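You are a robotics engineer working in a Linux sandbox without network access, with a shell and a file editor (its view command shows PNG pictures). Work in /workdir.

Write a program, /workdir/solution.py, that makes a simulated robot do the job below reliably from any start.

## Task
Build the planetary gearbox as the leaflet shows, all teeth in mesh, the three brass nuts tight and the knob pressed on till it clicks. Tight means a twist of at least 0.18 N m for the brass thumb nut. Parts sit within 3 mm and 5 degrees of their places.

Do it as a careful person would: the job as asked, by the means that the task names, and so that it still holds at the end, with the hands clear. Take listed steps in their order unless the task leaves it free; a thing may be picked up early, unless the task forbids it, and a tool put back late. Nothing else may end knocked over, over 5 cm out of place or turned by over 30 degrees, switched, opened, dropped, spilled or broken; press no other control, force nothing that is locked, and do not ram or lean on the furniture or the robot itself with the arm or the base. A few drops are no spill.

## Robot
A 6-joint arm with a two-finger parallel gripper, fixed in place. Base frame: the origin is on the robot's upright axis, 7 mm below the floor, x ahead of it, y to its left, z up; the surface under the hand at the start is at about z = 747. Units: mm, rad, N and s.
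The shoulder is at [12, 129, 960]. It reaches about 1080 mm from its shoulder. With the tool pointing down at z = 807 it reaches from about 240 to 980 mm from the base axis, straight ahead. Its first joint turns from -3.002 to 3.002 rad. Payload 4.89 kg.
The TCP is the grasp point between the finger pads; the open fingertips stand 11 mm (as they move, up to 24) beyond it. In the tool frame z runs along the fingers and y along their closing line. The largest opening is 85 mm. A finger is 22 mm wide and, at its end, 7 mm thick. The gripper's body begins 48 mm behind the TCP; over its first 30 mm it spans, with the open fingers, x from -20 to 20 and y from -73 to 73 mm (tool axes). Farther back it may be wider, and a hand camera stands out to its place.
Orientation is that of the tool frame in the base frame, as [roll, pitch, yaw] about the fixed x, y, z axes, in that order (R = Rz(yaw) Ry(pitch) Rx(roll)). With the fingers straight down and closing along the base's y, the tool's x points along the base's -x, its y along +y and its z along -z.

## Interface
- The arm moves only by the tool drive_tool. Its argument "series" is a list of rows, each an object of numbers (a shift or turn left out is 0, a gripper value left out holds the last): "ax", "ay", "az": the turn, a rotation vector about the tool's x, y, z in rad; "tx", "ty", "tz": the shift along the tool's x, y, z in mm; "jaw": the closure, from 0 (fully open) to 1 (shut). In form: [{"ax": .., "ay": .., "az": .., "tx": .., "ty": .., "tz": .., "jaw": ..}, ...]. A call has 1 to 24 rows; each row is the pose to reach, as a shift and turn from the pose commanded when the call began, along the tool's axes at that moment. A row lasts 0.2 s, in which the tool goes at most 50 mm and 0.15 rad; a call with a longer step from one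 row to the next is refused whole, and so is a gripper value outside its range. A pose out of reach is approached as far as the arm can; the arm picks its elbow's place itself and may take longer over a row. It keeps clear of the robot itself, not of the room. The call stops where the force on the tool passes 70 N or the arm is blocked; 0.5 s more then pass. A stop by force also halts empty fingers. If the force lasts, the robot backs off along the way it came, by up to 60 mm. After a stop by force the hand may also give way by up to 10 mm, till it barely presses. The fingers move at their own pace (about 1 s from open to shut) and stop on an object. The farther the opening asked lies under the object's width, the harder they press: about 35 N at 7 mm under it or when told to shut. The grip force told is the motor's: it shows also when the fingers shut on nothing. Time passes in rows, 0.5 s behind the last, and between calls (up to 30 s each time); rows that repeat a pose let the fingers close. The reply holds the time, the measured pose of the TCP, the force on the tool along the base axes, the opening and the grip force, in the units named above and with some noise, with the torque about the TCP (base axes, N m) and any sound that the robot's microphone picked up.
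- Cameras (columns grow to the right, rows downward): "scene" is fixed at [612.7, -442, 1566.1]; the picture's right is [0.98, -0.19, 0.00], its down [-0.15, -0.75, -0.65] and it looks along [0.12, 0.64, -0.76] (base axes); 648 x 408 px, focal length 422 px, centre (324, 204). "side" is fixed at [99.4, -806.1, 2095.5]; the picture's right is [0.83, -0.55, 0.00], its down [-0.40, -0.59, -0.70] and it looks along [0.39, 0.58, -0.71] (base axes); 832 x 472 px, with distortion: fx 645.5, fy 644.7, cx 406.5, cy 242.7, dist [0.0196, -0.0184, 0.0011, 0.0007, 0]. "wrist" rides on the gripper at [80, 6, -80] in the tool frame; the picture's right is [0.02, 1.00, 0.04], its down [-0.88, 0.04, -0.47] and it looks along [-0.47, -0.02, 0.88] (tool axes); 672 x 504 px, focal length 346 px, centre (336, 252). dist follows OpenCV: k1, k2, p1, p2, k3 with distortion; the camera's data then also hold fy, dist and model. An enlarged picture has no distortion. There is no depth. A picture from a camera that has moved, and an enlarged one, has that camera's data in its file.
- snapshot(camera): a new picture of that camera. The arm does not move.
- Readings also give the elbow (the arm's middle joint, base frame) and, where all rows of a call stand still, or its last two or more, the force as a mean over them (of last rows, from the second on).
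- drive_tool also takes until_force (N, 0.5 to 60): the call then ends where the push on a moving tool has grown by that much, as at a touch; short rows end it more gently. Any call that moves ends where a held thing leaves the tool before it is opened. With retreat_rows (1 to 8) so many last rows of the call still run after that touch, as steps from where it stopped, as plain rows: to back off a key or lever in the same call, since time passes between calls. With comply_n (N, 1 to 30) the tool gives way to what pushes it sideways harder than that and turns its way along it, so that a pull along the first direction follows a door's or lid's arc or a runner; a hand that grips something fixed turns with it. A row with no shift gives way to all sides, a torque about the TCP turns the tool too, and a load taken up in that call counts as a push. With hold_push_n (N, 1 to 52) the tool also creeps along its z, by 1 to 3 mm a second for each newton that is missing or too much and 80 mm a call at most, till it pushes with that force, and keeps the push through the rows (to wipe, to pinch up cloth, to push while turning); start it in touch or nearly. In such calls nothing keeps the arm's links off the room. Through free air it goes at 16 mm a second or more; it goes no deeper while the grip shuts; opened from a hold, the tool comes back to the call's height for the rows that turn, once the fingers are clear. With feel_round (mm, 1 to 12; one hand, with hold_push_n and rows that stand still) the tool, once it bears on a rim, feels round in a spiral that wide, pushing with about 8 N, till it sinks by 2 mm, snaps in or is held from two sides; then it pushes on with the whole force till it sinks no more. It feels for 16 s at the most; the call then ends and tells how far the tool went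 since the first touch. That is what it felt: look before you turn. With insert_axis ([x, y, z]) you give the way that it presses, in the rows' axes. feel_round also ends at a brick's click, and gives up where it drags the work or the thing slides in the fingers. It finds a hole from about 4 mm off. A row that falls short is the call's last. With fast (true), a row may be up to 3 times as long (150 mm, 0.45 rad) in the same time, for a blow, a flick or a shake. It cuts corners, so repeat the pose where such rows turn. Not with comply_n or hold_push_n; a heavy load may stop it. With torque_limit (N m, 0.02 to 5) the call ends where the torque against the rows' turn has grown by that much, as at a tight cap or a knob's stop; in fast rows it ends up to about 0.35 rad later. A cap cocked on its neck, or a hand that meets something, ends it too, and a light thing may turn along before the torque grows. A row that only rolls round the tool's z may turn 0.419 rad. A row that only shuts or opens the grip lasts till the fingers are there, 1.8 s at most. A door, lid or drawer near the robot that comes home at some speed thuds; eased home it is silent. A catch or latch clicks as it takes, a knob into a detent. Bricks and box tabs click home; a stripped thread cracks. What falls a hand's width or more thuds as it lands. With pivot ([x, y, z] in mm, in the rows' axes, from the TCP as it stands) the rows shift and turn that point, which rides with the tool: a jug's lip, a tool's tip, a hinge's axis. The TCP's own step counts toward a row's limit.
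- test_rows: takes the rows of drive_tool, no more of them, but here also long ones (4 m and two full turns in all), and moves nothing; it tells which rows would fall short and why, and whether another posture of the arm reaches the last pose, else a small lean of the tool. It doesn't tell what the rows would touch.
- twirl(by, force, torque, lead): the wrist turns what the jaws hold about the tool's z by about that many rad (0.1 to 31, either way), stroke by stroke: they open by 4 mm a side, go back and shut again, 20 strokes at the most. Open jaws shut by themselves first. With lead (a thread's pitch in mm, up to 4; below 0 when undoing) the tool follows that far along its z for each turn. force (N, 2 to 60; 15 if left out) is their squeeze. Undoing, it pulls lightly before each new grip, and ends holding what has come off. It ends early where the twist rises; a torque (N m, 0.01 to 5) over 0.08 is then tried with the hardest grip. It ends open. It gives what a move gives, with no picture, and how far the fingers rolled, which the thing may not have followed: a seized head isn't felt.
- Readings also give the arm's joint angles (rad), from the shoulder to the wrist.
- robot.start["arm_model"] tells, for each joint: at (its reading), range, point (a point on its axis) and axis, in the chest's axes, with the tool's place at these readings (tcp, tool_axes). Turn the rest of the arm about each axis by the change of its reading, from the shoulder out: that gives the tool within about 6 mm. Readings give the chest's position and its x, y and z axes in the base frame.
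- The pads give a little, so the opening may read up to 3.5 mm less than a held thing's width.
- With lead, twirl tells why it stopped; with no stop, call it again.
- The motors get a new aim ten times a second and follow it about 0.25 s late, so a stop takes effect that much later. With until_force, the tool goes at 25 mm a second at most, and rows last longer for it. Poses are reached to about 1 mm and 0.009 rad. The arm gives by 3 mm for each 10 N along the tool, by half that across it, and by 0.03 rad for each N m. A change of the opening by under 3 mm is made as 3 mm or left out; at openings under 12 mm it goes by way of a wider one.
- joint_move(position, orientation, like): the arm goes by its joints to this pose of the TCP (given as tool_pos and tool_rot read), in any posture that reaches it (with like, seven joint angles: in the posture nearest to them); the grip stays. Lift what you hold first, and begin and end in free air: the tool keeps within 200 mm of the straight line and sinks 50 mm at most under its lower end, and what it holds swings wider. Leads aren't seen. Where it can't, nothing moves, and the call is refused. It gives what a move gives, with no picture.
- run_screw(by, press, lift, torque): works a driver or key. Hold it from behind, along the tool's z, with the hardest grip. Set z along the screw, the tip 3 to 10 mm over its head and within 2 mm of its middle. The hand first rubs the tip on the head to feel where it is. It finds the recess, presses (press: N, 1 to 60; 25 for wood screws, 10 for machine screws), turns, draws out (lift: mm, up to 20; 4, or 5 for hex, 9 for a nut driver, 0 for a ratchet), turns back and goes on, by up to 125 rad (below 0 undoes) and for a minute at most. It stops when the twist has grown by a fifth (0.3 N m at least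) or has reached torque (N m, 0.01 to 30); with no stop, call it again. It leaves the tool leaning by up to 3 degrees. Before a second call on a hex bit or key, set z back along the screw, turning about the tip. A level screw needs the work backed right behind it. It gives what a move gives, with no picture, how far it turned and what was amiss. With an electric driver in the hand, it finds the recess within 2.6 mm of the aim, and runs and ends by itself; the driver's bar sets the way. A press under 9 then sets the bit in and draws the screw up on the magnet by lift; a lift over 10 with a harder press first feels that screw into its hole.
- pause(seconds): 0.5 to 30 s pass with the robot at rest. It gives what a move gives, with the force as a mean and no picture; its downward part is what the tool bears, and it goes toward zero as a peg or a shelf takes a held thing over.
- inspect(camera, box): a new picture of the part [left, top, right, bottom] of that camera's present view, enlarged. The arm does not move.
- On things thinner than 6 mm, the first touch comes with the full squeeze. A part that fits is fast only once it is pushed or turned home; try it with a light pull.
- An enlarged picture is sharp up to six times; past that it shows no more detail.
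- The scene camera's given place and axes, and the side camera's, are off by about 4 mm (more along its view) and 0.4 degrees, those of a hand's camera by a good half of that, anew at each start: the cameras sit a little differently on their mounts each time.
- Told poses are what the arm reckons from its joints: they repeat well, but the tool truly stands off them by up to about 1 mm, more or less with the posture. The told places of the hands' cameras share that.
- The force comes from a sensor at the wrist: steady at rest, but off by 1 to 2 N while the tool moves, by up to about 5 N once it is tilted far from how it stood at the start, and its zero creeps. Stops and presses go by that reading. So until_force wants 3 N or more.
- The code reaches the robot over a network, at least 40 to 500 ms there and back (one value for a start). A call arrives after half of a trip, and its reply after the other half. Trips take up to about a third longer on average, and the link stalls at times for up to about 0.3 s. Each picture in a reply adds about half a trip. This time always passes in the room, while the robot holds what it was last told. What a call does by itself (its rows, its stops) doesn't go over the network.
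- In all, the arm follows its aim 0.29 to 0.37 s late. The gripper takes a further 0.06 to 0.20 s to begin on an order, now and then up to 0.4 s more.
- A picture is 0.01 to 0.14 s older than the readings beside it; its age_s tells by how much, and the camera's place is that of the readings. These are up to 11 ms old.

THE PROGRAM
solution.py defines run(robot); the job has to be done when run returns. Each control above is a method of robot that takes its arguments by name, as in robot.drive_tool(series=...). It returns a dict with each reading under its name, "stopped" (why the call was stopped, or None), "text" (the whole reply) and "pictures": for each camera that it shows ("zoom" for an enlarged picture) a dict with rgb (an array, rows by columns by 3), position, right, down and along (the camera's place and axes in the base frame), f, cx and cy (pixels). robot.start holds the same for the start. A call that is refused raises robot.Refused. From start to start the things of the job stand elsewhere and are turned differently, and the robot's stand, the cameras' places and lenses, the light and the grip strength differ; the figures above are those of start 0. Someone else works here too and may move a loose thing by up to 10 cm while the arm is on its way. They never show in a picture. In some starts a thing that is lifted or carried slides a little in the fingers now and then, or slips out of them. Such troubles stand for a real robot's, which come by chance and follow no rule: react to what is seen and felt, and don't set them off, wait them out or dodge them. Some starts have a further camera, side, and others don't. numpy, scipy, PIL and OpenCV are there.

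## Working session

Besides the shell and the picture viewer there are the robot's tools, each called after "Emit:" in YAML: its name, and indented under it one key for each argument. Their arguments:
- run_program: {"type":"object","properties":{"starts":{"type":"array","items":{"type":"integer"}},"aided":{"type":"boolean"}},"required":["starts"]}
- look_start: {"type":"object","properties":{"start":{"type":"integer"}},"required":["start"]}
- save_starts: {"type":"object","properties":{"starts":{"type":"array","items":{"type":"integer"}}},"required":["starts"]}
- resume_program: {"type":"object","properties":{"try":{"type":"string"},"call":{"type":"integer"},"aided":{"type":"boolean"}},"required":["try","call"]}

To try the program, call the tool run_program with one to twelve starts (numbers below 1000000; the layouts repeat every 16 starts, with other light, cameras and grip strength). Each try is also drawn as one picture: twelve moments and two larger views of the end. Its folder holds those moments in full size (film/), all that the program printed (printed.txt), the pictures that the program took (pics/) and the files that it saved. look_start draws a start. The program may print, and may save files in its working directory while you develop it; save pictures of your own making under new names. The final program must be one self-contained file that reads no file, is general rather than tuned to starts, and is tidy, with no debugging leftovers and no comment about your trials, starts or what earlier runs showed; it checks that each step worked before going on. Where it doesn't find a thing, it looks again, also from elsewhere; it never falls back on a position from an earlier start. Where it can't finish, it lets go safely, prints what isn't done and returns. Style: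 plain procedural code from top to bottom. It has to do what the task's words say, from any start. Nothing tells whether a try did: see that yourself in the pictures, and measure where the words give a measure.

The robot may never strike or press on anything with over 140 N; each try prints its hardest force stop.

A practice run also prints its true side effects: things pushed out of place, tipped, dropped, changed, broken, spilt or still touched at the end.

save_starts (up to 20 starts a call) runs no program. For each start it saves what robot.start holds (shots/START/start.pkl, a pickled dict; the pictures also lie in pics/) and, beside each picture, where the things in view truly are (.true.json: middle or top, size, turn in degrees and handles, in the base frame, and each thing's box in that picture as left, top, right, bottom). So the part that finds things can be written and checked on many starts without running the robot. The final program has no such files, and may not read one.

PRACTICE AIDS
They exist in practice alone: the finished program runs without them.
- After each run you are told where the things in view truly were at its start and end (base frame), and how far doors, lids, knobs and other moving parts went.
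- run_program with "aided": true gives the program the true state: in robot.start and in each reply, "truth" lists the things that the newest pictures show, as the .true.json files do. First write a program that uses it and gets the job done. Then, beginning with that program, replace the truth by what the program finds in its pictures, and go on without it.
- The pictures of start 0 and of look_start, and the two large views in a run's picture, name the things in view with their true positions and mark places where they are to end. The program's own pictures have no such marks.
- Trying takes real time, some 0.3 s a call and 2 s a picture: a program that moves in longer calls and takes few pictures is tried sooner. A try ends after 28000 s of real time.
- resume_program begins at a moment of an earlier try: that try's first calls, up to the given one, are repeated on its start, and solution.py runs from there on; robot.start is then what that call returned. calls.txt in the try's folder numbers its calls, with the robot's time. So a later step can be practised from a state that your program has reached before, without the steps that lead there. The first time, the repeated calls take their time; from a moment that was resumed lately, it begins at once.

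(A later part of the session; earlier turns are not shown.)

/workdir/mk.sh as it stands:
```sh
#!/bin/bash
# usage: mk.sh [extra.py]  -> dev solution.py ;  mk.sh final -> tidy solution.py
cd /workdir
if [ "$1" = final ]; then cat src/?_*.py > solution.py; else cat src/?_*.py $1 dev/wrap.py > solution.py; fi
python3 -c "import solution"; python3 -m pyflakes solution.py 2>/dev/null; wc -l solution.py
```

```bash
cd /workdir && grep -n -i -E "twirl" runs/028_start44/trace.txt | cut -c1-330 | head -40; cat runs/028_start44/printed.txt | head; cat src/d_find.py
```

```text
433:#227 t385.1 drive go<twirl<tighten [866.0, 25.2, 822.0] y2.78 F[-0.6, 0.4, 0.0] M[-0.09, -0.11, 0.01] op32.4 g0.1 {'until_force': 10} 
434:#228 t386.4 drive settle<twirl<tighten [865.9, 25.2, 822.2] y2.78 F[-0.7, 0.8, -0.1] M[-0.11, -0.07, -0.01] op32.4 g0.1  
435:#229 t387.7 drive settle<twirl<tighten [865.3, 25.3, 822.1] y2.78 F[-0.4, 0.5, 0.3] M[-0.07, -0.06, 0.01] op32.4 g0.0  
436:#230 t389.1 drive settle<twirl<tighten [866.1, 25.2, 823.0] y2.78 F[-0.4, 0.5, -1.1] M[-0.08, -0.04, -0.03] op32.4 g0.0  
437:#231 t390.4 drive settle<twirl<tighten [865.0, 24.6, 822.4] y2.78 F[-0.1, 0.5, -0.3] M[-0.08, -0.01, -0.01] op32.4 g0.0  
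438:#232 t391.7 drive settle<twirl<tighten [866.2, 25.2, 822.6] y2.78 F[-0.1, 0.2, -0.4] M[-0.05, 0.0, -0.02] op32.4 g0.1  
439:#233 t393.0 drive settle<twirl<tighten [864.9, 24.4, 822.6] y2.78 F[0.1, 0.5, 0.0] M[-0.1, 0.02, -0.01] op32.4 g0.1  
440:#234 t394.4 drive settle<twirl<tighten [865.0, 25.4, 822.6] y2.78 F[-0.5, 0.8, 0.0] M[-0.11, -0.1, 0.0] op32.4 g0.2  
441:#235 t459.4 twirl tighten<_g<mount [865.2, 25.4, 820.2] y0.332 F[-0.2, 0.6, -0.4] M[-0.08, -0.05, -0.02] op38.4 g0.0 {'by': 31, 'force': 15, 'torque': 0.08, 'lead': 1.0} mean force: [-0.33, 0.67, -0.48] | fingers rolled: 18.151 | strokes: 7
442:#236 t460.5 drive go<twirl<tighten [865.9, 25.4, 822.2] y0.332 F[-0.5, 0.6, -0.7] M[-0.08, -0.08, 0.0] op38.4 g0.0 {'until_force': 10} 
443:#237 t461.8 drive settle<twirl<tighten [865.2, 24.8, 822.4] y0.332 F[-1.0, 0.6, -0.3] M[-0.1, -0.13, -0.01] op38.4 g0.1  
444:#238 t463.2 drive settle<twirl<tighten [866.2, 25.2, 822.4] y0.332 F[-0.4, 1.0, -0.4] M[-0.17, -0.05, 0.01] op38.4 g0.2  
445:#239 t464.5 drive settle<twirl<tighten [865.0, 24.6, 822.5] y0.332 F[-0.4, 1.0, -0.3] M[-0.15, -0.05, -0.01] op38.4 g0.0  
446:#240 t465.8 drive settle<twirl<tighten [865.4, 24.9, 822.6] y0.332 F[-0.2, 0.8, -0.5] M[-0.13, -0.03, 0.0] op38.4 g0.1  
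447:#241 t528.5 twirl tighten<_g<mount [864.5, 25.6, 820.0] y0.327 F[0.0, 0.3, -0.3] M[-0.06, -0.03, 0.0] op38.4 g0.0 {'by': 31, 'force': 15, 'torque': 0.08, 'lead': 1.0} mean force: [0.04, 0.51, -0.19] | fingers rolled: 15.708 | strokes: 6
448:#242 t529.6 drive go<twirl<tighten [865.2, 25.5, 823.1] y0.326 F[-0.2, 0.5, -0.3] M[-0.06, -0.02, -0.02] op38.4 g0.0 {'until_force': 10} 
449:#243 t530.9 drive settle<twirl<tighten [866.2, 25.5, 822.8] y0.326 F[0.4, 0.4, -0.3] M[-0.08, 0.06, -0.02] op38.4 g0.1  
450:#244 t532.3 drive settle<twirl<tighten [865.2, 24.4, 823.0] y0.326 F[-0.2, 1.0, -0.8] M[-0.15, -0.01, 0.0] op38.4 g0.0  
451:#245 t533.6 drive settle<twirl<tighten [865.2, 25.3, 822.8] y0.326 F[0.3, 0.5, -0.6] M[-0.1, 0.01, -0.01] op38.4 g0.0  
452:#246 t534.9 drive settle<twirl<tighten [865.2, 25.4, 822.7] y0.326 F[0.3, 0.6, -1.0] M[-0.11, 0.05, -0.02] op38.4 g0.0  
453:#247 t536.2 drive settle<twirl<tighten [865.3, 25.3, 822.6] y0.327 F[-0.3, 0.5, -0.9] M[-0.08, -0.03, -0.03] op38.4 g0.0  
454:#248 t559.4 twirl tighten<_g<mount [864.9, 25.4, 822.5] y-2.578 F[-0.6, 0.6, -0.6] M[-0.11, -0.08, -0.01] op38.8 g0.0 {'by': 31, 'force': 15, 'torque': 0.08, 'lead': 1.0} mean force: [-0.36, 1.0, -0.52] | fingers rolled: 0.663 | strokes: 2 | stopped: the twist at the wrist rose to the torque asked for
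478:#269 t589.6 drive go<twirl<tighten [864.8, 25.3, 819.5] y2.475 F[-0.3, 0.9, -1.1] M[-0.13, -0.03, 0.0] op35.2 g0.0 {'until_force': 10} 
479:#270 t590.9 drive settle<twirl<tighten [865.4, 24.7, 821.6] y2.484 F[0.4, 0.5, -1.0] M[-0.07, 0.05, 0.01] op35.2 g0.0  
480:#271 t592.2 drive settle<twirl<tighten [865.9, 24.6, 821.1] y2.484 F[0.2, 0.6, -0.2] M[-0.08, 0.01, -0.01] op35.2 g0.1  
481:#272 t593.6 drive settle<twirl<tighten [865.0, 24.6, 821.3] y2.484 F[0.3, 0.7, -0.3] M[-0.08, 0.03, -0.01] op35.2 g0.1  
482:#273 t594.9 drive settle<twirl<tighten [865.2, 24.7, 822.1] y2.484 F[0.1, 0.4, -0.5] M[-0.05, 0.01, -0.01] op35.2 g0.1  
483:#274 t596.2 drive settle<twirl<tighten [865.5, 25.4, 821.2] y2.484 F[-0.1, 1.0, -0.8] M[-0.15, -0.03, 0.01] op35.2 g0.1  
484:#275 t597.5 drive settle<twirl<tighten [865.1, 24.7, 821.9] y2.484 F[0.2, 1.0, -0.5] M[-0.15, 0.01, -0.02] op35.2 g0.1  
485:#276 t598.9 drive settle<twirl<tighten [866.1, 25.4, 822.0] y2.484 F[-0.6, 0.6, -0.4] M[-0.1, -0.09, -0.01] op35.2 g0.1  
486:#277 t614.4 twirl tighten<_g<mount [865.3, 25.3, 822.2] y2.834 F[-0.2, 0.3, -0.3] M[-0.06, -0.01, 0.0] op38.4 g0.1 {'by': 31, 'force': 15, 'torque': 0.21000000000000002, 'lead': 1.0} mean force: [-0.14, 0.48, 0.01] | fingers rolled: 0.559 | strokes: 2 | stopped: the twist at the wrist rose to the torque asked for
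487:#278 t615.5 drive go<twirl<tighten [865.4, 25.4, 821.0] y2.834 F[-0.1, 0.9, 0.3] M[-0.15, -0.01, 0.01] op38.4 g0.2 {'until_force': 10} 
488:#279 t616.8 drive settle<twirl<tighten [865.4, 25.2, 821.9] y2.834 F[0.0, 0.9, -0.2] M[-0.13, 0.01, 0.0] op38.4 g0.1  
489:#280 t690.5 twirl tighten<_g<mount [864.7, 26.3, 821.3] y2.04 F[0.9, 0.7, -0.2] M[-0.11, 0.13, -0.02] op38.4 g0.0 {'by': 31, 'force': 15, 'torque': 0.26, 'lead': 1.0} mean force: [0.58, 0.71, -0.19] | fingers rolled: 6.562 | strokes: 9
537:#306 t727.9 drive go<twirl<tighten [872.7, 96.5, 822.6] y-2.97 F[-0.2, 0.3, 0.2] M[-0.03, 0.0, -0.01] op32.4 g0.1 {'until_force': 10} 
538:#307 t792.6 twirl tighten<_g<mount [872.3, 97.3, 819.9] y0.529 F[0.3, 0.4, -0.7] M[-0.03, 0.03, -0.03] op38.0 g0.0 {'by': 31, 'force': 15, 'torque': 0.08, 'lead': 1.0} mean force: [0.22, 0.33, -0.55] | fingers rolled: 18.5 | strokes: 7
539:#308 t793.8 drive go<twirl<tighten [872.4, 97.3, 822.2] y0.529 F[0.5, 0.4, -0.4] M[-0.06, 0.06, -0.04] op38.0 g0.1 {'until_force': 10} 
540:#309 t795.1 drive settle<twirl<tighten [873.0, 96.9, 823.0] y0.529 F[-0.1, 0.6, -0.6] M[-0.09, -0.02, 0.01] op38.0 g0.0  
541:#310 t796.4 drive settle<twirl<tighten [872.2, 97.1, 822.4] y0.529 F[-0.4, 0.7, -0.1] M[-0.12, -0.09, -0.01] op38.0 g0.0  
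542:#311 t797.7 drive settle<twirl<tighten [872.9, 96.5, 822.5] y0.529 F[0.1, 0.4, -0.5] M[-0.05, 0.01, 0.0] op38.0 g0.0  
The gearbox is built: teeth in mesh, nuts tight, knob clicked on.


# ---------------------------------------------------------------- finding the parts

COUNTS = {'base': 1, 'ring': 1, 'carrier': 1, 'knob': 1, 'bush': 1, 'planet': 3, 'sun': 1, 'nut': 3}
PLAN_STEP, PLAN_LEVEL = 1.5, 15
FARTHEST = 1120
MATCH = 0.55
# Arcs of views that cover all the arm can reach: their radius, the hand's lean and the directions.
SURVEY = ((520, 0, (0.05, -0.5, 0.6)), (790, 0.1, (0.65, 0.05, -0.55)), (790, 0.3, (-0.8, -0.25, 0.35, 0.95)),
          (690, 0, (0.95, 0.35, -0.25, -0.8)), (400, -0.1, (-0.4, 0.1, 0.6)))


def round_mean(image, outer, inner=0.0):
    """The mean over a disc or a ring round each pixel."""
    distance = np.hypot(*np.mgrid[-int(outer):int(outer) + 1, -int(outer):int(outer) + 1])
    kernel = (distance >= inner) & (distance <= outer)
    return cv2.filter2D(image.astype(np.float32), -1, (kernel / kernel.sum()).astype(np.float32))


def plan_of(view):
    """The picture as a plan of the bench: how much each place stands out, how its edges run, and
    whether it is bare wood."""
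    x, y = np.meshgrid(*[np.arange(-320, 320) * PLAN_STEP] * 2)
    points = on_plane(view, view['centre'] * [1, 0.7], now['bench'] + PLAN_LEVEL) + np.dstack([x, y, 0 * x])
    pixels = project(view, points)
    rgb = sample(view['rgb'], pixels)
    hidden = behind_hand(view, points[4::8, 4::8].reshape(-1, 3)).reshape(80, 80)
    shown = in_frame(view, pixels) & ~hidden.repeat(8, 0).repeat(8, 1)
    smooth = cv2.GaussianBlur(rgb.astype(np.float32), (0, 0), 0.7)
    ground = cv2.resize(cv2.medianBlur(np.ascontiguousarray(rgb[::4, ::4]), 19), rgb.shape[:2])
    tones = np.log(smooth + 25)
    odd = np.minimum(np.linalg.norm(tones - np.log(ground + np.float32(25)), axis=2) / 0.7, 1)
    dx, dy = cv2.Sobel(tones, -1, 1, 0) / 8, cv2.Sobel(tones, -1, 0, 1) / 8
    grain = np.dstack([m.sum(2) for m in (dx * dx + dy * dy, dx * dx - dy * dy, 2 * dx * dy)])
    hue, depth, light = cv2.split(cv2.cvtColor(smooth, cv2.COLOR_RGB2HSV))
    warm = shown & (np.abs(wrap(hue - 35, 360)) < 40) & (light > 40)
    bare = warm & (depth > 0.62 * np.percentile(np.r_[depth[warm], 0], 70)) & (odd < 0.65)
    return dict(points=points, rgb=rgb, shown=shown, odd=odd, bare=bare, grain=grain / (grain[..., :1] + 0.01))


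def spots(kind, plan):
    """Places in the plan where a part of this kind may lie, the likeliest first."""
    radius = SHAPES[kind]['radius'] * now['scale'] / PLAN_STEP
    colour = coloured(kind, plan['rgb']) & plan['shown']
    if kind == 'ring':
        score = round_mean(colour, 1.02 * radius, 0.78 * radius) - round_mean(colour, 0.65 * radius)
    elif kind == 'base':
        score = round_mean(colour, 0.7 * radius) - round_mean(colour, 0.95 * radius, 0.72 * radius) - 0.25
    elif kind == 'carrier':
        score = round_mean(colour, radius) + 0.6 * round_mean(colour, 0.45 * radius, 0.2 * radius)
    else:
        grain = round_mean(plan['grain'], 1.15 * radius)
        curved = grain[..., 0] - np.hypot(grain[..., 1], grain[..., 2])
        alone = round_mean(plan['odd'], radius) - round_mean(plan['odd'], 1.8 * radius, 1.2 * radius)
        score = cv2.GaussianBlur(round_mean(colour, 0.85 * radius) ** 2 * (curved + 0.6 * alone), (0, 0), radius / 4)
    peaks = (score == cv2.dilate(score, np.ones((2 * int(radius) + 1,) * 2))) & (score > 0.4)
    # Unlike the leaflet's drawings, a real part has wood round it.
    peaks &= round_mean(plan['bare'] - 0.3 * plan['shown'], radius + 18, radius + 4) > 0
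    taken = [(middle_of(*thing), SHAPES[thing[0]]['radius'] + 4) for thing in things() if thing[0] in COMPACT]
    found = []
    for point in plan['points'][peaks][np.argsort(-score[peaks])]:
        if apart(point, now['shoulder']) < FARTHEST and all(apart(point, other) > room for other, room in taken):
            found.append(point)
            taken.append((point, radius * PLAN_STEP))
    return found


def spot_on_work(kind, views):
    """Where these views of the work agree on a patch of the part's colour, or None."""
    points, score = apply(now['base'], np.mgrid[-120:121:3, -120:121:3, 20:75:3].T).reshape(-1, 81, 3), 0
    for view in views:
        stray = np.maximum(stray_pixels(kind, view), 0)
        if kind not in ('ring', 'carrier', 'knob'):
            stray *= cv2.erode(covered(view, [now['built']['base']]).astype(np.uint8), np.ones((9, 9)))
        blur = 0.8 * SHAPES[kind]['radius'] * view['f'] / np.linalg.norm((view['pose'] - now['base'])[:3, 3])
        score += sample(cv2.GaussianBlur(stray, (0, 0), blur, borderType=cv2.BORDER_CONSTANT), project(view, points))
    return points.reshape(-1, 3)[score.argmax()] if score.max() > 0.1 * len(views) else None


def forget(part):
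    now['loose'] = [thing for thing in now['loose'] if thing is not part]


def missing():
    kinds = [kind for kind, _ in things()]
    return [kind for kind, count in COUNTS.items() if kinds.count(kind) < count]


def standing(point, yaw=0.0):
    """The pose of a part that stands upright on the bench at this point."""
    return shift(*point[:2], now['bench']) @ turn(z=yaw)


def looks_right(kind, pose, views):
    """Whether the fitted part has room there and has its colour, and a bush is not some other kit's thumb nut."""
    if kind == 'base':
        return True
    bulk, others = apply(pose, SHAPES[kind]['bulk'] * now['scale']), beside(pose[:3, 3])
    clash = sum(inside(SHAPES[other], apply(inverse(at), bulk) / now['scale']).mean() for other, at in others)
    colour = np.mean([coloured(kind, sample(view['rgb'], project(view, bulk)[None])) for view in views])
    if clash > 0.06 or bulk[:, 2].min() < now['bench'] - 3 or colour < 0.4:
        return False
    if kind != 'bush':
        return True
    as_nut = best_of(locate('nut', guess, views, 4, LOOSE, others) for guess in (pose, standing(pose[:3, 3])))
    return as_nut[1] < fit(kind, pose, views, LOOSE, others=others)[1]


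def recognise(kind, point, view):
    """The pose of the part, if this close view of the spot shows one of this kind standing there."""
    others = beside(point)
    if kind == 'carrier':
        point = on_plane(view, project(view, point), point[2] - 8)
    pose = locate(kind, standing(point), [view], 18, LYING, others, 2.5 if kind == 'base' else 0.8)[0]
    pose, matched = fit(kind, pose, [view], LYING, others=others)
    return pose if matched > (0.4 if kind == 'base' else MATCH) and looks_right(kind, pose, [view]) else None


def something_at(kind, point, view):
    """Whether a good deal of the part's colour shows near the point."""
    x, y = np.meshgrid(*[np.linspace(-2, 2, 41) * SHAPES[kind]['radius']] * 2)
    stray = sample(stray_pixels(kind, view), project(view, point + np.dstack([x, y, 0 * x]))) > 0
    return round_mean(stray, 10)[10:-10, 10:-10].max() > (0.45 if kind in COMPACT else 0.2)


def examine(kind, point):
    """The pose of the part, if views from three sides show one of this kind near the point, lying any way up."""
    views = []
    for swivelled in (1.1, -1.1, 0):
        hover(point, 145, swivelled)
        views.append(look(point, SHAPES[kind]['radius'] + 25))
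    for pose, matched in sorted(locate_tumbled(kind, point, views, beside(point)), key=lambda f: -f[1]):
        if matched > 0.48 and looks_right(kind, pose, views):
            return pose
    return None


def note(kind, pose):
    if pose is not None:
        now['loose'].append((kind, pose))


def viewpoints(near):
    """Moves the hand from one view of the bench to the next: first by the place near, if there is
    one, then all over, twice. Tells for each whether to expect parts that have fallen over."""
    if near is not None:
        for height, swivelled in ((170, 0), (330, 0), (220, 1.2), (220, -1.2)):
            hover(near, height, swivelled)
            yield True
    for lap in (0, 1):
        for radius, lean, pans in SURVEY:
            for pan in np.add(pans, 0.15 * lap):
                point = now['shoulder'] * [1, 1, 0] + radius * heading(pan) + [0, 0, now['bench'] + 350]
                travel(hand(point, pan, lean), 85 * lap)
                yield lap > 0 or near is not None


def search_work():
    """Measures the work anew and looks on it for parts that are missing."""
    views = measure_base()
    for kind in missing() if views else ():
        point = spot_on_work(kind, views)
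        if point is not None:
            note(kind, examine(kind, point))


def find_missing(near=None):
    """Looks round till every part of the kit is accounted for."""
    examined, by_work = [], near is not None and apart(near, now['base'][:3, 3]) < 150
    if by_work:
        search_work()
    for number, tumbled in enumerate(viewpoints(near) if missing() else ()):
        plan, doubtful = plan_of(whole_view()), []
        for kind in missing():
            for point in spots(kind, plan)[:2 + COUNTS[kind]]:
                if kind not in missing():
                    break
                view = look(point, SHAPES[kind]['radius'] + 25)
                pose = recognise(kind, point, view)
                note(kind, pose)
                if pose is None and tumbled and something_at(kind, point, view):
                    doubtful.append((kind, point))
        for kind, point in doubtful:
            if kind in missing() and sum(apart(point, other) < 15 for other in examined) < 1 + number // 14:
                examined.append(point)
                note(kind, examine(kind, point))
        if missing() and number == 1 and near is not None and not by_work:
            search_work()
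        if not missing():
            return


def find(kind):
    """Takes the hand over a loose part of this kind and measures it. Returns it as (kind, pose), or None."""
    for _ in range(5):
        if not any(other == kind for other, _ in now['loose']):
            find_missing(now['base'][:3, 3])
        known = [thing for thing in now['loose'] if thing[0] == kind]
        if not known:
            return None
        part = min(known, key=lambda thing: apart(thing[1][:3, 3], now['base'][:3, 3]))
        point = middle_of(*part)
        hover(point, 115)
        forget(part)
        view = look(point, SHAPES[kind]['radius'] + 22)
        pose, matched = locate(kind, part[1], [view], 10, LYING, beside(point))
        if matched < 0.7:
            pose = examine(kind, point) if something_at(kind, point, view) else None
        if pose is not None:
            note(kind, pose)
            return now['loose'][-1]
        find_missing(point)
    return None


def calibrate(ring):
    """Finds the hand camera's true seat, the kit's scale and the bench's height from views of the ring."""
    views, rings, facing = [], [], outward(ring[:3, 3])
    for yaw, lean, height in ((0, 0, 140), (-1.5, 0, 105), (0, 0.35, 105), (1.5, 0, 105), (0, 0, 240)):
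        point = ring[:3, 3] + [0, 0, height] - (15 + 130 * lean) * heading(facing + yaw)
        travel(within_reach(hand(point, facing + yaw, lean), 25), 85)
        views.append(look_at('ring', ring, 8 if views else 25))
        ray = ring[:3, 3] - views[-1]['pose'][:3, 3]
        guess = search('ring', [shift(*share * ray) @ ring for share in (0, -0.03, 0.03)], views[-1:], 25)[0]
        shares = np.arange(-0.04, 0.041, 0.02) if rings else np.arange(-0.14, 0.141, 0.02)
        ring, matched = best_of(locate('ring', shift(*share * ray) @ guess, views[-1:], 14, LEVEL, step=1.6) for share in shares)
        if matched < MATCH:
            return False
        rings.append(ring)
    return reconcile(views, rings)


def reconcile(views, rings):
    """Finds the camera error and the scale at which the rings measured in these views coincide."""
    cameras = [view['told'] for view in views]
    slopes = [np.c_[-camera[:3, :3], np.eye(3), (camera - ring)[:3, 3]] for camera, ring in zip(cameras, rings)]
    rough = np.linalg.lstsq(np.concatenate(slopes + [0.1 * np.eye(3, 7)]),
                            np.concatenate([camera[:3, 3] for camera in cameras] + [np.zeros(3)]), rcond=None)[0]

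    def model(x, view):
        seen = dict(view, pose=view['told'] @ shift(*x[:3] + rough[:3] * [1, 1, 0]) @ turn(*x[3:6]))
        return seen, shift(*x[6:9] + rough[3:6]) @ turn(z=yaw_of(rings[0])) @ turn(*x[9:12]), x[12] + rough[6]

    now['scale'] = float(np.clip(rough[6], 0.8, 1.2))
    x, matched = adjust('ring', views, model, [2.5, 2.5, 3.5] + [0.005] * 3 + [5, 5, 5, 0.002, 0.002, 0.05, 0.03],
                        (3, 2.5, 2, 1.5, 1, 0.6, 0.5))
    seen, ring, scale = model(x, views[0])
    if matched < 0.7:
        now['scale'] = 1.0
        return False
    now.update(camera_error=inverse(seen['told']) @ seen['pose'], bench=ring[2, 3], scale=scale, loose=[('ring', ring)])
    return True


def mounted(but=None):
    """The parts that are built on the base, leaving out the one of the step but."""
    return [part for step, part in now['built'].items() if step not in ('base', but)]


def move_work(base):
    """Takes note of a new pose of the base, with all that is built on it."""
    base = shift(*base[:3, 3]) @ turn(z=yaw_of(base))
    change = base @ inverse(now.get('base', base))
    now['built'] = {step: (kind, change @ pose) for step, (kind, pose) in now['built'].items()}
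    now['base'], now['built']['base'] = base, ('base', base)


def measure_base():
    """Measures the base from three sides, looking round for it if it has moved. Returns the wide views, or None."""
    for height in (220, 330, None):
        views = []
        for swivelled in (1.1, -1.1, 0):
            hover(now['base'][:3, 3], 145 if missing() else 105, swivelled)
            views += [look_at('base', now['base'], 45 if missing() else 15), look(apply(now['base'], [0, 0, 35]), 50)]
        fits = []
        for _ in range(4):
            move_work(now['base'] @ turn(z=np.pi / 2))
            base, matched = fit('base', now['base'], views, LYING, (4, 2.5) + WIDTHS, mounted())
            move_work(base if matched > 0.45 else now['base'])
            if ('planet', 0) in now['built']:
                matched += locate(*now['built']['planet', 0], views[1::2], 1, SEATED, mounted(('planet', 0)))[1] / 2
            fits.append((base, matched))
        move_work(best_of(fits)[0])
        if min(fit('base', now['base'], [view], LYING, (0.5,), mounted())[1] for view in views[::2]) > 0.45:
            measure_gears()
            return views[::2]
        if height:
            hover(now['base'][:3, 3], height)
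            turned = [now['base'] @ turn(z=angle) for angle in np.radians(np.arange(-45, 45, 2))]
            move_work(search('base', turned, [look(now['base'][:3, 3], 200)], 110)[0])
    return None


def check_base():
    """Follows small shifts of the base; returns whether it still stands about where it was measured."""
    parts = mounted() + ([(now['held'][0], now['tool'] @ now['held'][1])] if now['held'] else [])
    base, matched = fit('base', now['base'], [look_at('base', now['base'], 15)], LYING, (3, 2) + WIDTHS, parts)
    if matched > 0.45 and np.abs(points_of([('base', base)]) - points_of([('base', now['base'])]))[:, :2].max() > 0.8:
        move_work(shift(z=now['base'][2, 3] - base[2, 3]) @ base)
    return matched > 0.45


def measure_gears():
    """Measures anew how ring and sun stand, as long as other gears still have to mesh with them."""
    for gear in ('ring', 0), ('sun', 0):
        if gear in now['built'] and ('planet', 2) not in now['built']:
            kind, before = now['built'][gear]
            after, matched = locate(kind, before, [look_at(kind, before, 6)], 1, SEATED, mounted(gear) + [now['built']['base']])
            now['built'][gear] = kind, after if matched > MATCH else before


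def get_bearings(robot):
    """Takes in the robot's build, calibrates the hand camera and finds the whole kit."""
    now.update(gripped_at=0.0)
    start = read(robot.start)
    model = start['arm_model']
    points, axes = np.array(model['point']), np.array(model['axis'])
    links = np.diff(points, axis=0)
    wrist = points[5] + axes[5] * (links[5] @ axes[5])
    camera = view_of(start['pictures']['wrist'])
    now.update(
        robot=robot, aim=now['tool'], camera=camera, mount=inverse(now['tool']) @ camera['told'], mounts=[],
        camera_error=np.eye(4), scale=1.0, bench=NOMINAL_BENCH, built={}, loose=[], held=None, clicked=False,
        shoulder=points[0] + start['chest position'],
        arm=dict(length=np.linalg.norm(np.cross(links[2:4], axes[1]), axis=1).sum(), aside=(wrist - points[0]) @ axes[1],
                 wrist=abs(links[5] @ axes[5]), hand=np.linalg.norm(model['tcp'] - wrist)))
    for _ in viewpoints(None):
        for _ in range(3):
            places = spots('ring', plan_of(whole_view()))
            if not places:
                break
            if calibrate(standing(places[0])):
                find_missing()
                now['sites'] = [pose[:3, 3] for _, pose in now['loose']]
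                for base in [thing for thing in now['loose'] if thing[0] == 'base']:
                    forget(base)
                    move_work(base[1])
                return 'base' in now['built'] and bool(measure_base())
            hover(places[0], 300)
    return False
```

```bash
cd /workdir && sed -n 454,478p runs/028_start44/trace.txt | cut -c1-200; grep -n -E "twirl tighten" runs/028_start44/trace.txt | cut -c1-40,100-400
```

```text
#248 t559.4 twirl tighten<_g<mount [864.9, 25.4, 822.5] y-2.578 F[-0.6, 0.6, -0.6] M[-0.11, -0.08, -0.01] op38.8 g0.0 {'by': 31, 'force': 15, 'torque': 0.08, 'lead': 1.0} mean force: [-0.36, 1.0, -0.5
#249 t561.9 drive go<nip<_g [865.2, 25.3, 821.3] y2.777 F[-0.1, 0.4, -0.4] M[-0.05, -0.03, 0.02] op38.8 g0.0  
#250 t563.6 drive set_fingers<nip<_g [865.2, 25.3, 821.4] y2.777 F[0.1, 1.2, -0.3] M[-0.12, -0.03, 0.03] op25.6 g16.9  mean force: [-0.11, 0.54, -0.24]
#251 t565.0 drive nip<_g<<genexpr> [865.6, 25.2, 819.0] y2.777 F[-2.1, 1.0, 7.2] M[-0.12, -0.01, 0.0] op25.6 g16.7 {'hold_push_n': 9} mean force: [-1.39, 0.76, 5.95]
#252 t566.1 drive nip<_g<<genexpr> [866.1, 24.9, 818.1] y2.728 F[-2.2, 0.5, 6.4] M[-0.11, -0.03, 0.06] op25.6 g17.2 {'hold_push_n': 9} 
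#253 t568.0 drive set_fingers<nip<_g [866.1, 24.9, 818.1] y2.728 F[-0.5, 0.4, 0.4] M[-0.06, -0.1, -0.01] op35.6 g0.0  mean force: [-0.36, 0.4, 0.34]
> #253 t568.0 nip ((3,), 0.0)
#254 t569.2 drive go<nip<_g [865.2, 25.2, 819.8] y2.782 F[-0.1, 0.9, -0.4] M[-0.14, -0.02, -0.01] op35.6 g0.0  
#255 t571.3 drive set_fingers<nip<_g [865.4, 25.4, 819.9] y2.78 F[-0.3, 0.8, -0.6] M[-0.15, -0.07, -0.03] op25.6 g17.5  mean force: [-0.02, 0.98, -0.48]
#256 t572.6 drive nip<_g<<genexpr> [865.7, 25.3, 817.7] y2.78 F[-1.8, 0.8, 6.9] M[-0.07, 0.02, -0.02] op25.6 g17.0 {'hold_push_n': 9} mean force: [-1.28, 1.56, 5.94]
#257 t573.8 drive nip<_g<<genexpr> [865.6, 25.2, 816.9] y2.733 F[-0.2, 0.5, 8.7] M[-0.1, -0.06, 0.04] op25.6 g17.3 {'hold_push_n': 9} 
#258 t575.5 drive set_fingers<nip<_g [865.7, 25.2, 816.8] y2.731 F[-0.4, 0.6, -0.2] M[-0.08, -0.09, 0.01] op35.6 g0.1  mean force: [-0.39, 0.71, -0.04]
> #258 t575.5 nip ((6,), 0.0)
#259 t576.6 drive go<nip<_g [864.7, 24.3, 820.0] y2.777 F[0.3, 0.5, -0.7] M[-0.06, 0.03, 0.01] op35.6 g0.1  
#260 t578.2 drive set_fingers<nip<_g [865.0, 25.6, 819.8] y2.777 F[1.8, 3.2, -1.0] M[0.11, -0.05, 0.01] op25.6 g29.4  mean force: [1.42, 2.22, -0.64]
#261 t579.5 drive nip<_g<<genexpr> [865.1, 25.5, 819.3] y2.776 F[-2.0, 3.7, 10.4] M[-0.03, 0.04, -0.01] op25.6 g29.4 {'hold_push_n': 9} mean force: [-1.21, 3.25, 8.25]
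#262 t580.6 drive nip<_g<<genexpr> [865.3, 25.3, 819.1] y2.733 F[-1.6, 3.8, 8.0] M[-0.17, 0.03, 0.11] op25.6 g29.5 {'hold_push_n': 9} 
#263 t581.8 drive nip<_g<<genexpr> [865.6, 25.2, 818.8] y2.68 F[-1.4, 3.3, 8.8] M[-0.1, -0.01, 0.13] op25.6 g30.0 {'hold_push_n': 9} 
#264 t582.9 drive nip<_g<<genexpr> [865.6, 25.1, 818.5] y2.641 F[-1.9, 3.0, 8.4] M[-0.07, 0.01, 0.15] op25.2 g29.6 {'hold_push_n': 9} 
#265 t584.0 drive nip<_g<<genexpr> [865.6, 25.1, 818.3] y2.585 F[0.6, 3.2, 8.4] M[-0.06, -0.08, 0.16] op25.2 g30.1 {'hold_push_n': 9} 
#266 t585.2 drive nip<_g<<genexpr> [865.6, 25.0, 817.6] y2.534 F[0.8, 2.4, 8.2] M[0.01, -0.05, 0.13] op25.6 g29.8 {'hold_push_n': 9} 
#267 t586.3 drive nip<_g<<genexpr> [865.6, 25.0, 817.1] y2.486 F[-2.0, 3.3, 7.7] M[-0.1, 0.01, 0.06] op25.6 g29.6 {'hold_push_n': 9} 
#268 t588.1 drive set_fingers<nip<_g [865.6, 24.8, 817.1] y2.483 F[-0.1, 0.9, -0.6] M[-0.15, -0.03, -0.01] op35.2 g0.1  mean force: [0.07, 0.84, -0.66]
> #268 t588.1 nip ((12,), 0.049999999999999996)
#269 t589.6 drive go<twirl<tighten [864.8, 25.3, 819.5] y2.475 F[-0.3, 0.9, -1.1] M[-0.13, -0.03, 0.0] op35.2 g0.0 {'until_force': 10} 
441:#235 t459.4 twirl tighten<_g<mount [5, -0.02] op38.4 g0.0 {'by': 31, 'force': 15, 'torque': 0.08, 'lead': 1.0} mean force: [-0.33, 0.67, -0.48] | fingers rolled: 18.151 | strokes: 7
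447:#241 t528.5 twirl tighten<_g<mount [, 0.0] op38.4 g0.0 {'by': 31, 'force': 15, 'torque': 0.08, 'lead': 1.0} mean force: [0.04, 0.51, -0.19] | fingers rolled: 15.708 | strokes: 6
454:#248 t559.4 twirl tighten<_g<mount [08, -0.01] op38.8 g0.0 {'by': 31, 'force': 15, 'torque': 0.08, 'lead': 1.0} mean force: [-0.36, 1.0, -0.52] | fingers rolled: 0.663 | strokes: 2 | stopped: the twist at the wrist rose to the torque asked for
486:#277 t614.4 twirl tighten<_g<mount [1, 0.0] op38.4 g0.1 {'by': 31, 'force': 15, 'torque': 0.21000000000000002, 'lead': 1.0} mean force: [-0.14, 0.48, 0.01] | fingers rolled: 0.559 | strokes: 2 | stopped: the twist at the wrist rose to the torque asked for
489:#280 t690.5 twirl tighten<_g<mount [-0.02] op38.4 g0.0 {'by': 31, 'force': 15, 'torque': 0.26, 'lead': 1.0} mean force: [0.58, 0.71, -0.19] | fingers rolled: 6.562 | strokes: 9
538:#307 t792.6 twirl tighten<_g<mount [ -0.03] op38.0 g0.0 {'by': 31, 'force': 15, 'torque': 0.08, 'lead': 1.0} mean force: [0.22, 0.33, -0.55] | fingers rolled: 18.5 | strokes: 7
547:#316 t865.6 twirl tighten<_g<mount [, -0.03] op38.4 g0.0 {'by': 31, 'force': 15, 'torque': 0.08, 'lead': 1.0} mean force: [-0.02, 0.25, -0.21] | fingers rolled: 15.708 | strokes: 6
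549:#318 t888.6 twirl tighten<_g<mount [6, 0.0] op38.4 g0.1 {'by': 31, 'force': 15, 'torque': 0.08, 'lead': 1.0} mean force: [-0.07, 0.18, -0.17] | fingers rolled: 0.314 | strokes: 2 | stopped: the twist at the wrist rose to the torque asked for
582:#348 t993.2 twirl tighten<_g<mount [ 0.02] op38.4 g0.1 {'by': 31, 'force': 15, 'torque': 0.21000000000000002, 'lead': 1.0} mean force: [-0.12, -0.16, 0.2] | fingers rolled: 8.849 | strokes: 8 | stopped: the twist at the wrist rose to the torque asked for
585:#351 t1030.4 twirl tighten<_g<mount , 0.0] op38.4 g0.2 {'by': 31, 'force': 15, 'torque': 0.26, 'lead': 1.0} mean force: [-0.07, -0.11, -0.74] | fingers rolled: 4.695 | strokes: 4 | stopped: the twist at the wrist rose to the torque asked for
628:#379 t1136.2 twirl tighten<_g<mount  0.02] op38.8 g0.0 {'by': 31, 'force': 15, 'torque': 0.08, 'lead': 1.0} mean force: [-0.1, 0.41, -0.9] | fingers rolled: 18.675 | strokes: 7
632:#383 t1203.0 twirl tighten<_g<mount 5, 0.0] op38.4 g0.0 {'by': 31, 'force': 15, 'torque': 0.08, 'lead': 1.0} mean force: [-0.35, 0.13, -1.42] | fingers rolled: 15.708 | strokes: 6
635:#386 t1227.2 twirl tighten<_g<mount 0.01] op38.8 g0.2 {'by': 31, 'force': 15, 'torque': 0.08, 'lead': 1.0} mean force: [0.23, 0.41, -0.96] | fingers rolled: 0.419 | strokes: 2 | stopped: the twist at the wrist rose to the torque asked for
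665:#413 t1276.7 twirl tighten<_g<mount 1, 0.02] op38.4 g0.1 {'by': 31, 'force': 15, 'torque': 0.21000000000000002, 'lead': 1.0} mean force: [-0.14, 0.33, -0.95] | fingers rolled: 0.227 | strokes: 2 | stopped: the twist at the wrist rose to the torque asked for
667:#415 t1317.3 twirl tighten<_g<mount 03, 0.03] op38.8 g0.1 {'by': 31, 'force': 15, 'torque': 0.26, 'lead': 1.0} mean force: [-0.06, 0.36, -0.85] | fingers rolled: 2.286 | strokes: 5 | stopped: the twist at the wrist rose to the torque asked for
```

```bash
cd /workdir; ls runs/028_start44; cat src/c_motion.py
```

```text
calls.txt
film
film.png
log.pkl
now_103_recover.pkl
now_123_planet0.pkl
now_140_recover.pkl
now_162_planet1.pkl
now_185_planet2.pkl
now_211_carrier0.pkl
now_283_nut0.pkl
now_354_nut1.pkl
now_40_start.pkl
now_418_nut2.pkl
now_441_bush0.pkl
now_472_knob0.pkl
now_65_ring0.pkl
now_85_sun0.pkl
pics
printed.txt
solution.py
trace.txt


# ---------------------------------------------------------------- moving the arm

DOWN = np.diag([-1.0, 1.0, -1.0, 1.0])
# How far the arm gives way along the tool, in mm for each newton.
GIVE = 0.42
# How near the wrist may come to the shoulder.
FOLDED = 190


def hand(point, yaw, lean=0.0):
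    """Tool pose, fingers down and leaning toward yaw; the camera looks toward yaw too."""
    return shift(*point) @ turn(z=yaw) @ turn(y=-lean) @ DOWN


def hand_yaw(tool):
    return yaw_of(tool @ DOWN)


def outward(point):
    """The direction from the arm's upright axis to the point."""
    x, y = np.asarray(point)[:2] - now['shoulder'][:2]
    return np.arctan2(y, x)


def pan_to(point):
    """The direction of the arm's plane when the wrist is at this point."""
    return outward(point) - np.arcsin(min(1, now['arm']['aside'] / apart(point, now['shoulder'])))


def swivel(tool):
    """How far the hand is turned from facing away from the robot."""
    return abs(wrap(hand_yaw(tool) - outward(tool[:3, 3])))


def spare_reach(tool):
    """How much farther the arm could stretch at this tool pose."""
    arm = now['arm']
    wrist = apply(tool, [0, 0, -arm['hand']])
    aside = heading(pan_to(wrist) + np.pi / 2)
    wrist = wrist - arm['aside'] * aside - arm['wrist'] * unit(np.cross(tool[:3, 2], aside))
    return arm['length'] - np.linalg.norm(wrist - now['shoulder'])


def within_reach(tool, spare=8.0):
    """The tool pose, moved toward the robot or away from it as far as need be."""
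    for _ in range(4):
        left = spare_reach(tool)
        tool = shift(*(left - np.clip(left, spare, now['arm']['length'] - FOLDED)) * heading(outward(tool[:3, 3]))) @ tool
    return tool


def reachable(tool, spare):
    return spare < spare_reach(tool) < now['arm']['length'] - FOLDED


def camera_body():
    return apply(now['mount'], [0, 0, -12])


def lowest(tool, opening, held=None):
    """Height of the lowest point of the hand, its camera and what it holds."""
    tip = fingertip(opening)
    corners = [(x * half, y * (opening / 2 + thick), tip - up)
               for half, thick, up in ((11, 7, 0), (20, 20, 37)) for x in (-1, 1) for y in (-1, 1)]
    heights = [apply(tool, corners)[:, 2].min(), apply(tool, camera_body())[2] - 24]
    return min(heights + [points_of([(held[0], tool @ held[1])])[:, 2].min()] if held else heights)


def gaps(tool, opening, points):
    """Roughly how far each point is from the hand."""
    local = apply(inverse(tool), points)
    x, y, up = np.abs(local[:, 0]), np.abs(local[:, 1]) - opening / 2, fingertip(opening) - local[:, 2]
    fingers = np.max([x - np.interp(up, [33, 39], [11, 20]), -up, np.interp(up, [37, 70], [0, -opening]) - y,
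                      y - np.interp(up, [3, 7, 33, 70], [7, 13.5, 13.5, 58 - opening / 3])], axis=0)
    body = np.maximum(np.hypot(local[:, 0], local[:, 1]) - 45, local[:, 2] + 60)
    return np.min([fingers, body, np.linalg.norm(local - camera_body(), axis=1) - 24], axis=0)


def read(reply):
    """Takes in the readings of a reply."""
    tool = shift(*reply['tool_pos'])
    tool[:3, :3] = Rotation.from_euler('xyz', reply['tool_rot']).as_matrix()
    now.update(tool=tool, reading=tool, opening=reply['opening'], push=reply['contact_force'][2],
               twist=reply['moment'][2], squeezing=reply['grip_force'] > 3)
    if any(word in line for line in reply['text'].split('\n') if 'heard' in line for word in ('snap', 'click')):
        now['clicked'] = True
    if now['opening'] < now['gripped_at'] - 4 or 'left the tool' in reply['text']:
        now['held'] = None
    return reply


def drive(poses, opening=None, **options):
    """Takes the tool through the poses, one a row. Returns why it was stopped, or None."""
    for first in range(0, len(poses), 24):
        rows = []
        for pose in poses[first:first + 24]:
            step = inverse(now['aim']) @ pose
            rows.append(dict(zip(('tx', 'ty', 'tz', 'ax', 'ay', 'az'), np.r_[step[:3, 3], rotvec(step)].tolist())))
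        if opening is not None:
            rows[0]['jaw'] = float(np.clip(1 - opening / 85, 0, 1))
        reply = read(now['robot'].drive_tool(series=rows, **options))
        if reply['stopped'] or 'out of reach' in reply['text']:
            now['aim'] = now['tool']
            return reply['stopped'] or 'out of reach'
        # Rows count from the commanded pose, so the estimate of it is kept in step with the readings.
        error = inverse(pose) @ shift(z=-GIVE * now['push'] * (abs(now['push']) > 5)) @ now['tool']
        share = 1.0 if np.linalg.norm(error[:3, 3]) > 2 else 0.4
        now['aim'] = pose @ shift(*share * error[:3, 3]) @ turn(*0.3 * rotvec(error))
    return None


def line(start, end, step):
    """Poses from start to end; the wrist turns the way that keeps it off its stops."""
    yaws = [pan_to(p[:3, 3]) + wrap(hand_yaw(p) - pan_to(p[:3, 3])) for p in (start, end)]
    leans = [rotvec(p @ DOWN @ turn(z=-yaw)) for p, yaw in zip((start, end), yaws)]
    a, b = (np.r_[p[:3, 3], lean, yaw] for p, lean, yaw in zip((start, end), leans, yaws))
    count = int(max(np.linalg.norm((b - a)[:3]) / step, np.linalg.norm((b - a)[3:]) / 0.12)) + 1
    return [shift(*v[:3]) @ turn(*v[3:6]) @ turn(z=v[6]) @ DOWN for v in np.linspace(a, b, count + 1)[1:]]


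def go(end, step=15.0, rest=1, opening=None, **options):
    """Goes straight to a pose and rests there for so many rows."""
    return drive(line(now['aim'], end, step) + [end] * rest, opening, **options)


def at_height(tool, z):
    return shift(z=z - tool[2, 3]) @ tool


def safe_height(tool):
    """The height of the TCP at which hand and load pass over all parts of the kit."""
    top = points_of(things())[:, 2].max(initial=now['bench'] + 64)
    return top + 10 + tool[2, 3] - lowest(tool, 10, now['held'])


def travel(end, opening=None):
    """Goes up, across over everything on the bench, and down."""
    start = now['aim']
    z = max(start[2, 3], end[2, 3], safe_height(start), safe_height(end))
    step = 28 if now['held'] else 42
    up = line(start, within_reach(at_height(start, z)), step) if z > start[2, 3] + 1 else [start]
    across = [within_reach(pose, 2) for pose in line(up[-1], within_reach(at_height(end, z)), step)]
    down = line(across[-1], end, step)
    if opening is not None and start[2, 3] < safe_height(start) - 1:
        return drive(up) or drive(across + down + [end], opening)
    return drive(up + across + down + [end], opening)


def hover(point, height=0.0, swivelled=0.0, opening=85):
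    """Takes the hand over a point for a look at it, leaning where it is far away."""
    for lean in np.arange(0, 0.61, 0.05):
        tool = hand(point, outward(point) + swivelled, lean)
        rise = max(safe_height(tool), now['bench'] + height) - point[2]
        tool = tool @ shift(z=-rise / np.cos(lean))
        if spare_reach(tool) > 15:
            break
    travel(within_reach(tool), opening)


def settle(tool, point=(0, 0, 24), within=0.25):
    """Brings a point of the tool level with where the pose puts it. The arm ignores very small
    steps, so each try swings out a little and back."""
    for _ in range(7):
        error = tool[:3, :3].T @ (apply(now['tool'], point) - apply(tool, point))
        wrong = (np.abs(error) > within) * [1, 1, 0]
        if not wrong.any():
            return
        if drive([tool @ shift(*(wrong * np.sign(error) * -2.5)), tool, tool]):
            return


def set_fingers(opening):
    aim = now['aim']
    if not drive([aim] * 2, opening):
        now['aim'] = aim


def let_go():
    """Opens just enough to free whatever the fingers are shut on, and rises clear."""
    now['held'] = None
    if now['squeezing']:
        set_fingers(now['opening'] + 5)
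    withdraw()


def withdraw():
    if now['aim'][2, 3] < safe_height(now['aim']):
        go(within_reach(at_height(now['aim'], safe_height(now['aim'])), 3), step=20, rest=0)
```

```bash
cd /workdir
./mk.sh final && cp solution.py old/solution_v7.py && wc -l solution.py && python3 -m pyflakes solution.py 2>&1 | head; grep -n -E "print\(|open\(|pickle|trace|debug" solution.py; head -60 solution.py
```

```text
1452 solution.py
1452 solution.py
python3.13: No module named pyflakes
1448:        print('The robot refused a move:', refusal)
1450:        print('Not done:', ', '.join(f'{kind} {number + 1}' if COUNTS[kind] > 1 else kind for kind, number in left))
1452:        print('The gearbox is built: teeth in mesh, nuts tight, knob clicked on.')
"""Builds the planetary gearbox: ring, sun, three planets, carrier, three nuts, bush, knob.

Parts are spotted by colour and measured by fitting their outlines to enlarged pictures of the
hand camera: on the bench, again in the fingers, and once more in their place.
Poses are 4x4 matrices in the base frame, in mm. A part's origin is the middle of its foot.
"""
import re

import cv2
import numpy as np
from scipy.spatial.transform import Rotation

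# Kit measures at unit scale; the scale of the kit at hand is measured.
STUD_CIRCLE = 40.5
FLOOR, RIM, SHOULDER, STUD_TOP = 17.8, 21.8, 40.8, 59.5
TEETH = {'ring': 42, 'sun': 12, 'planet': 15}
COMPACT = ('sun', 'planet', 'nut', 'bush', 'knob')
MAP_STEP = 0.2
# A first guess for the height of the bench, used only till it is measured.
NOMINAL_BENCH = 742.0

# What is known at the moment: the robot, its readings, the calibration and the parts' poses.
now = {}


# ---------------------------------------------------------------- poses

def shift(x=0.0, y=0.0, z=0.0):
    pose = np.eye(4)
    pose[:3, 3] = x, y, z
    return pose


def turn(x=0.0, y=0.0, z=0.0):
    pose = np.eye(4)
    pose[:3, :3] = cv2.Rodrigues(np.array([x, y, z], float))[0]
    return pose


def inverse(pose):
    return np.linalg.inv(pose)


def apply(pose, points):
    return np.asarray(points, float) @ pose[:3, :3].T + pose[:3, 3]


def rotvec(pose):
    return Rotation.from_matrix(pose[:3, :3]).as_rotvec()


def yaw_of(pose):
    return np.arctan2(pose[1, 0] - pose[0, 1], pose[0, 0] + pose[1, 1])


def tilt_of(pose):
    return np.arccos(np.clip(pose[2, 2], -1, 1))


def wrap(angle, period=2 * np.pi):
```

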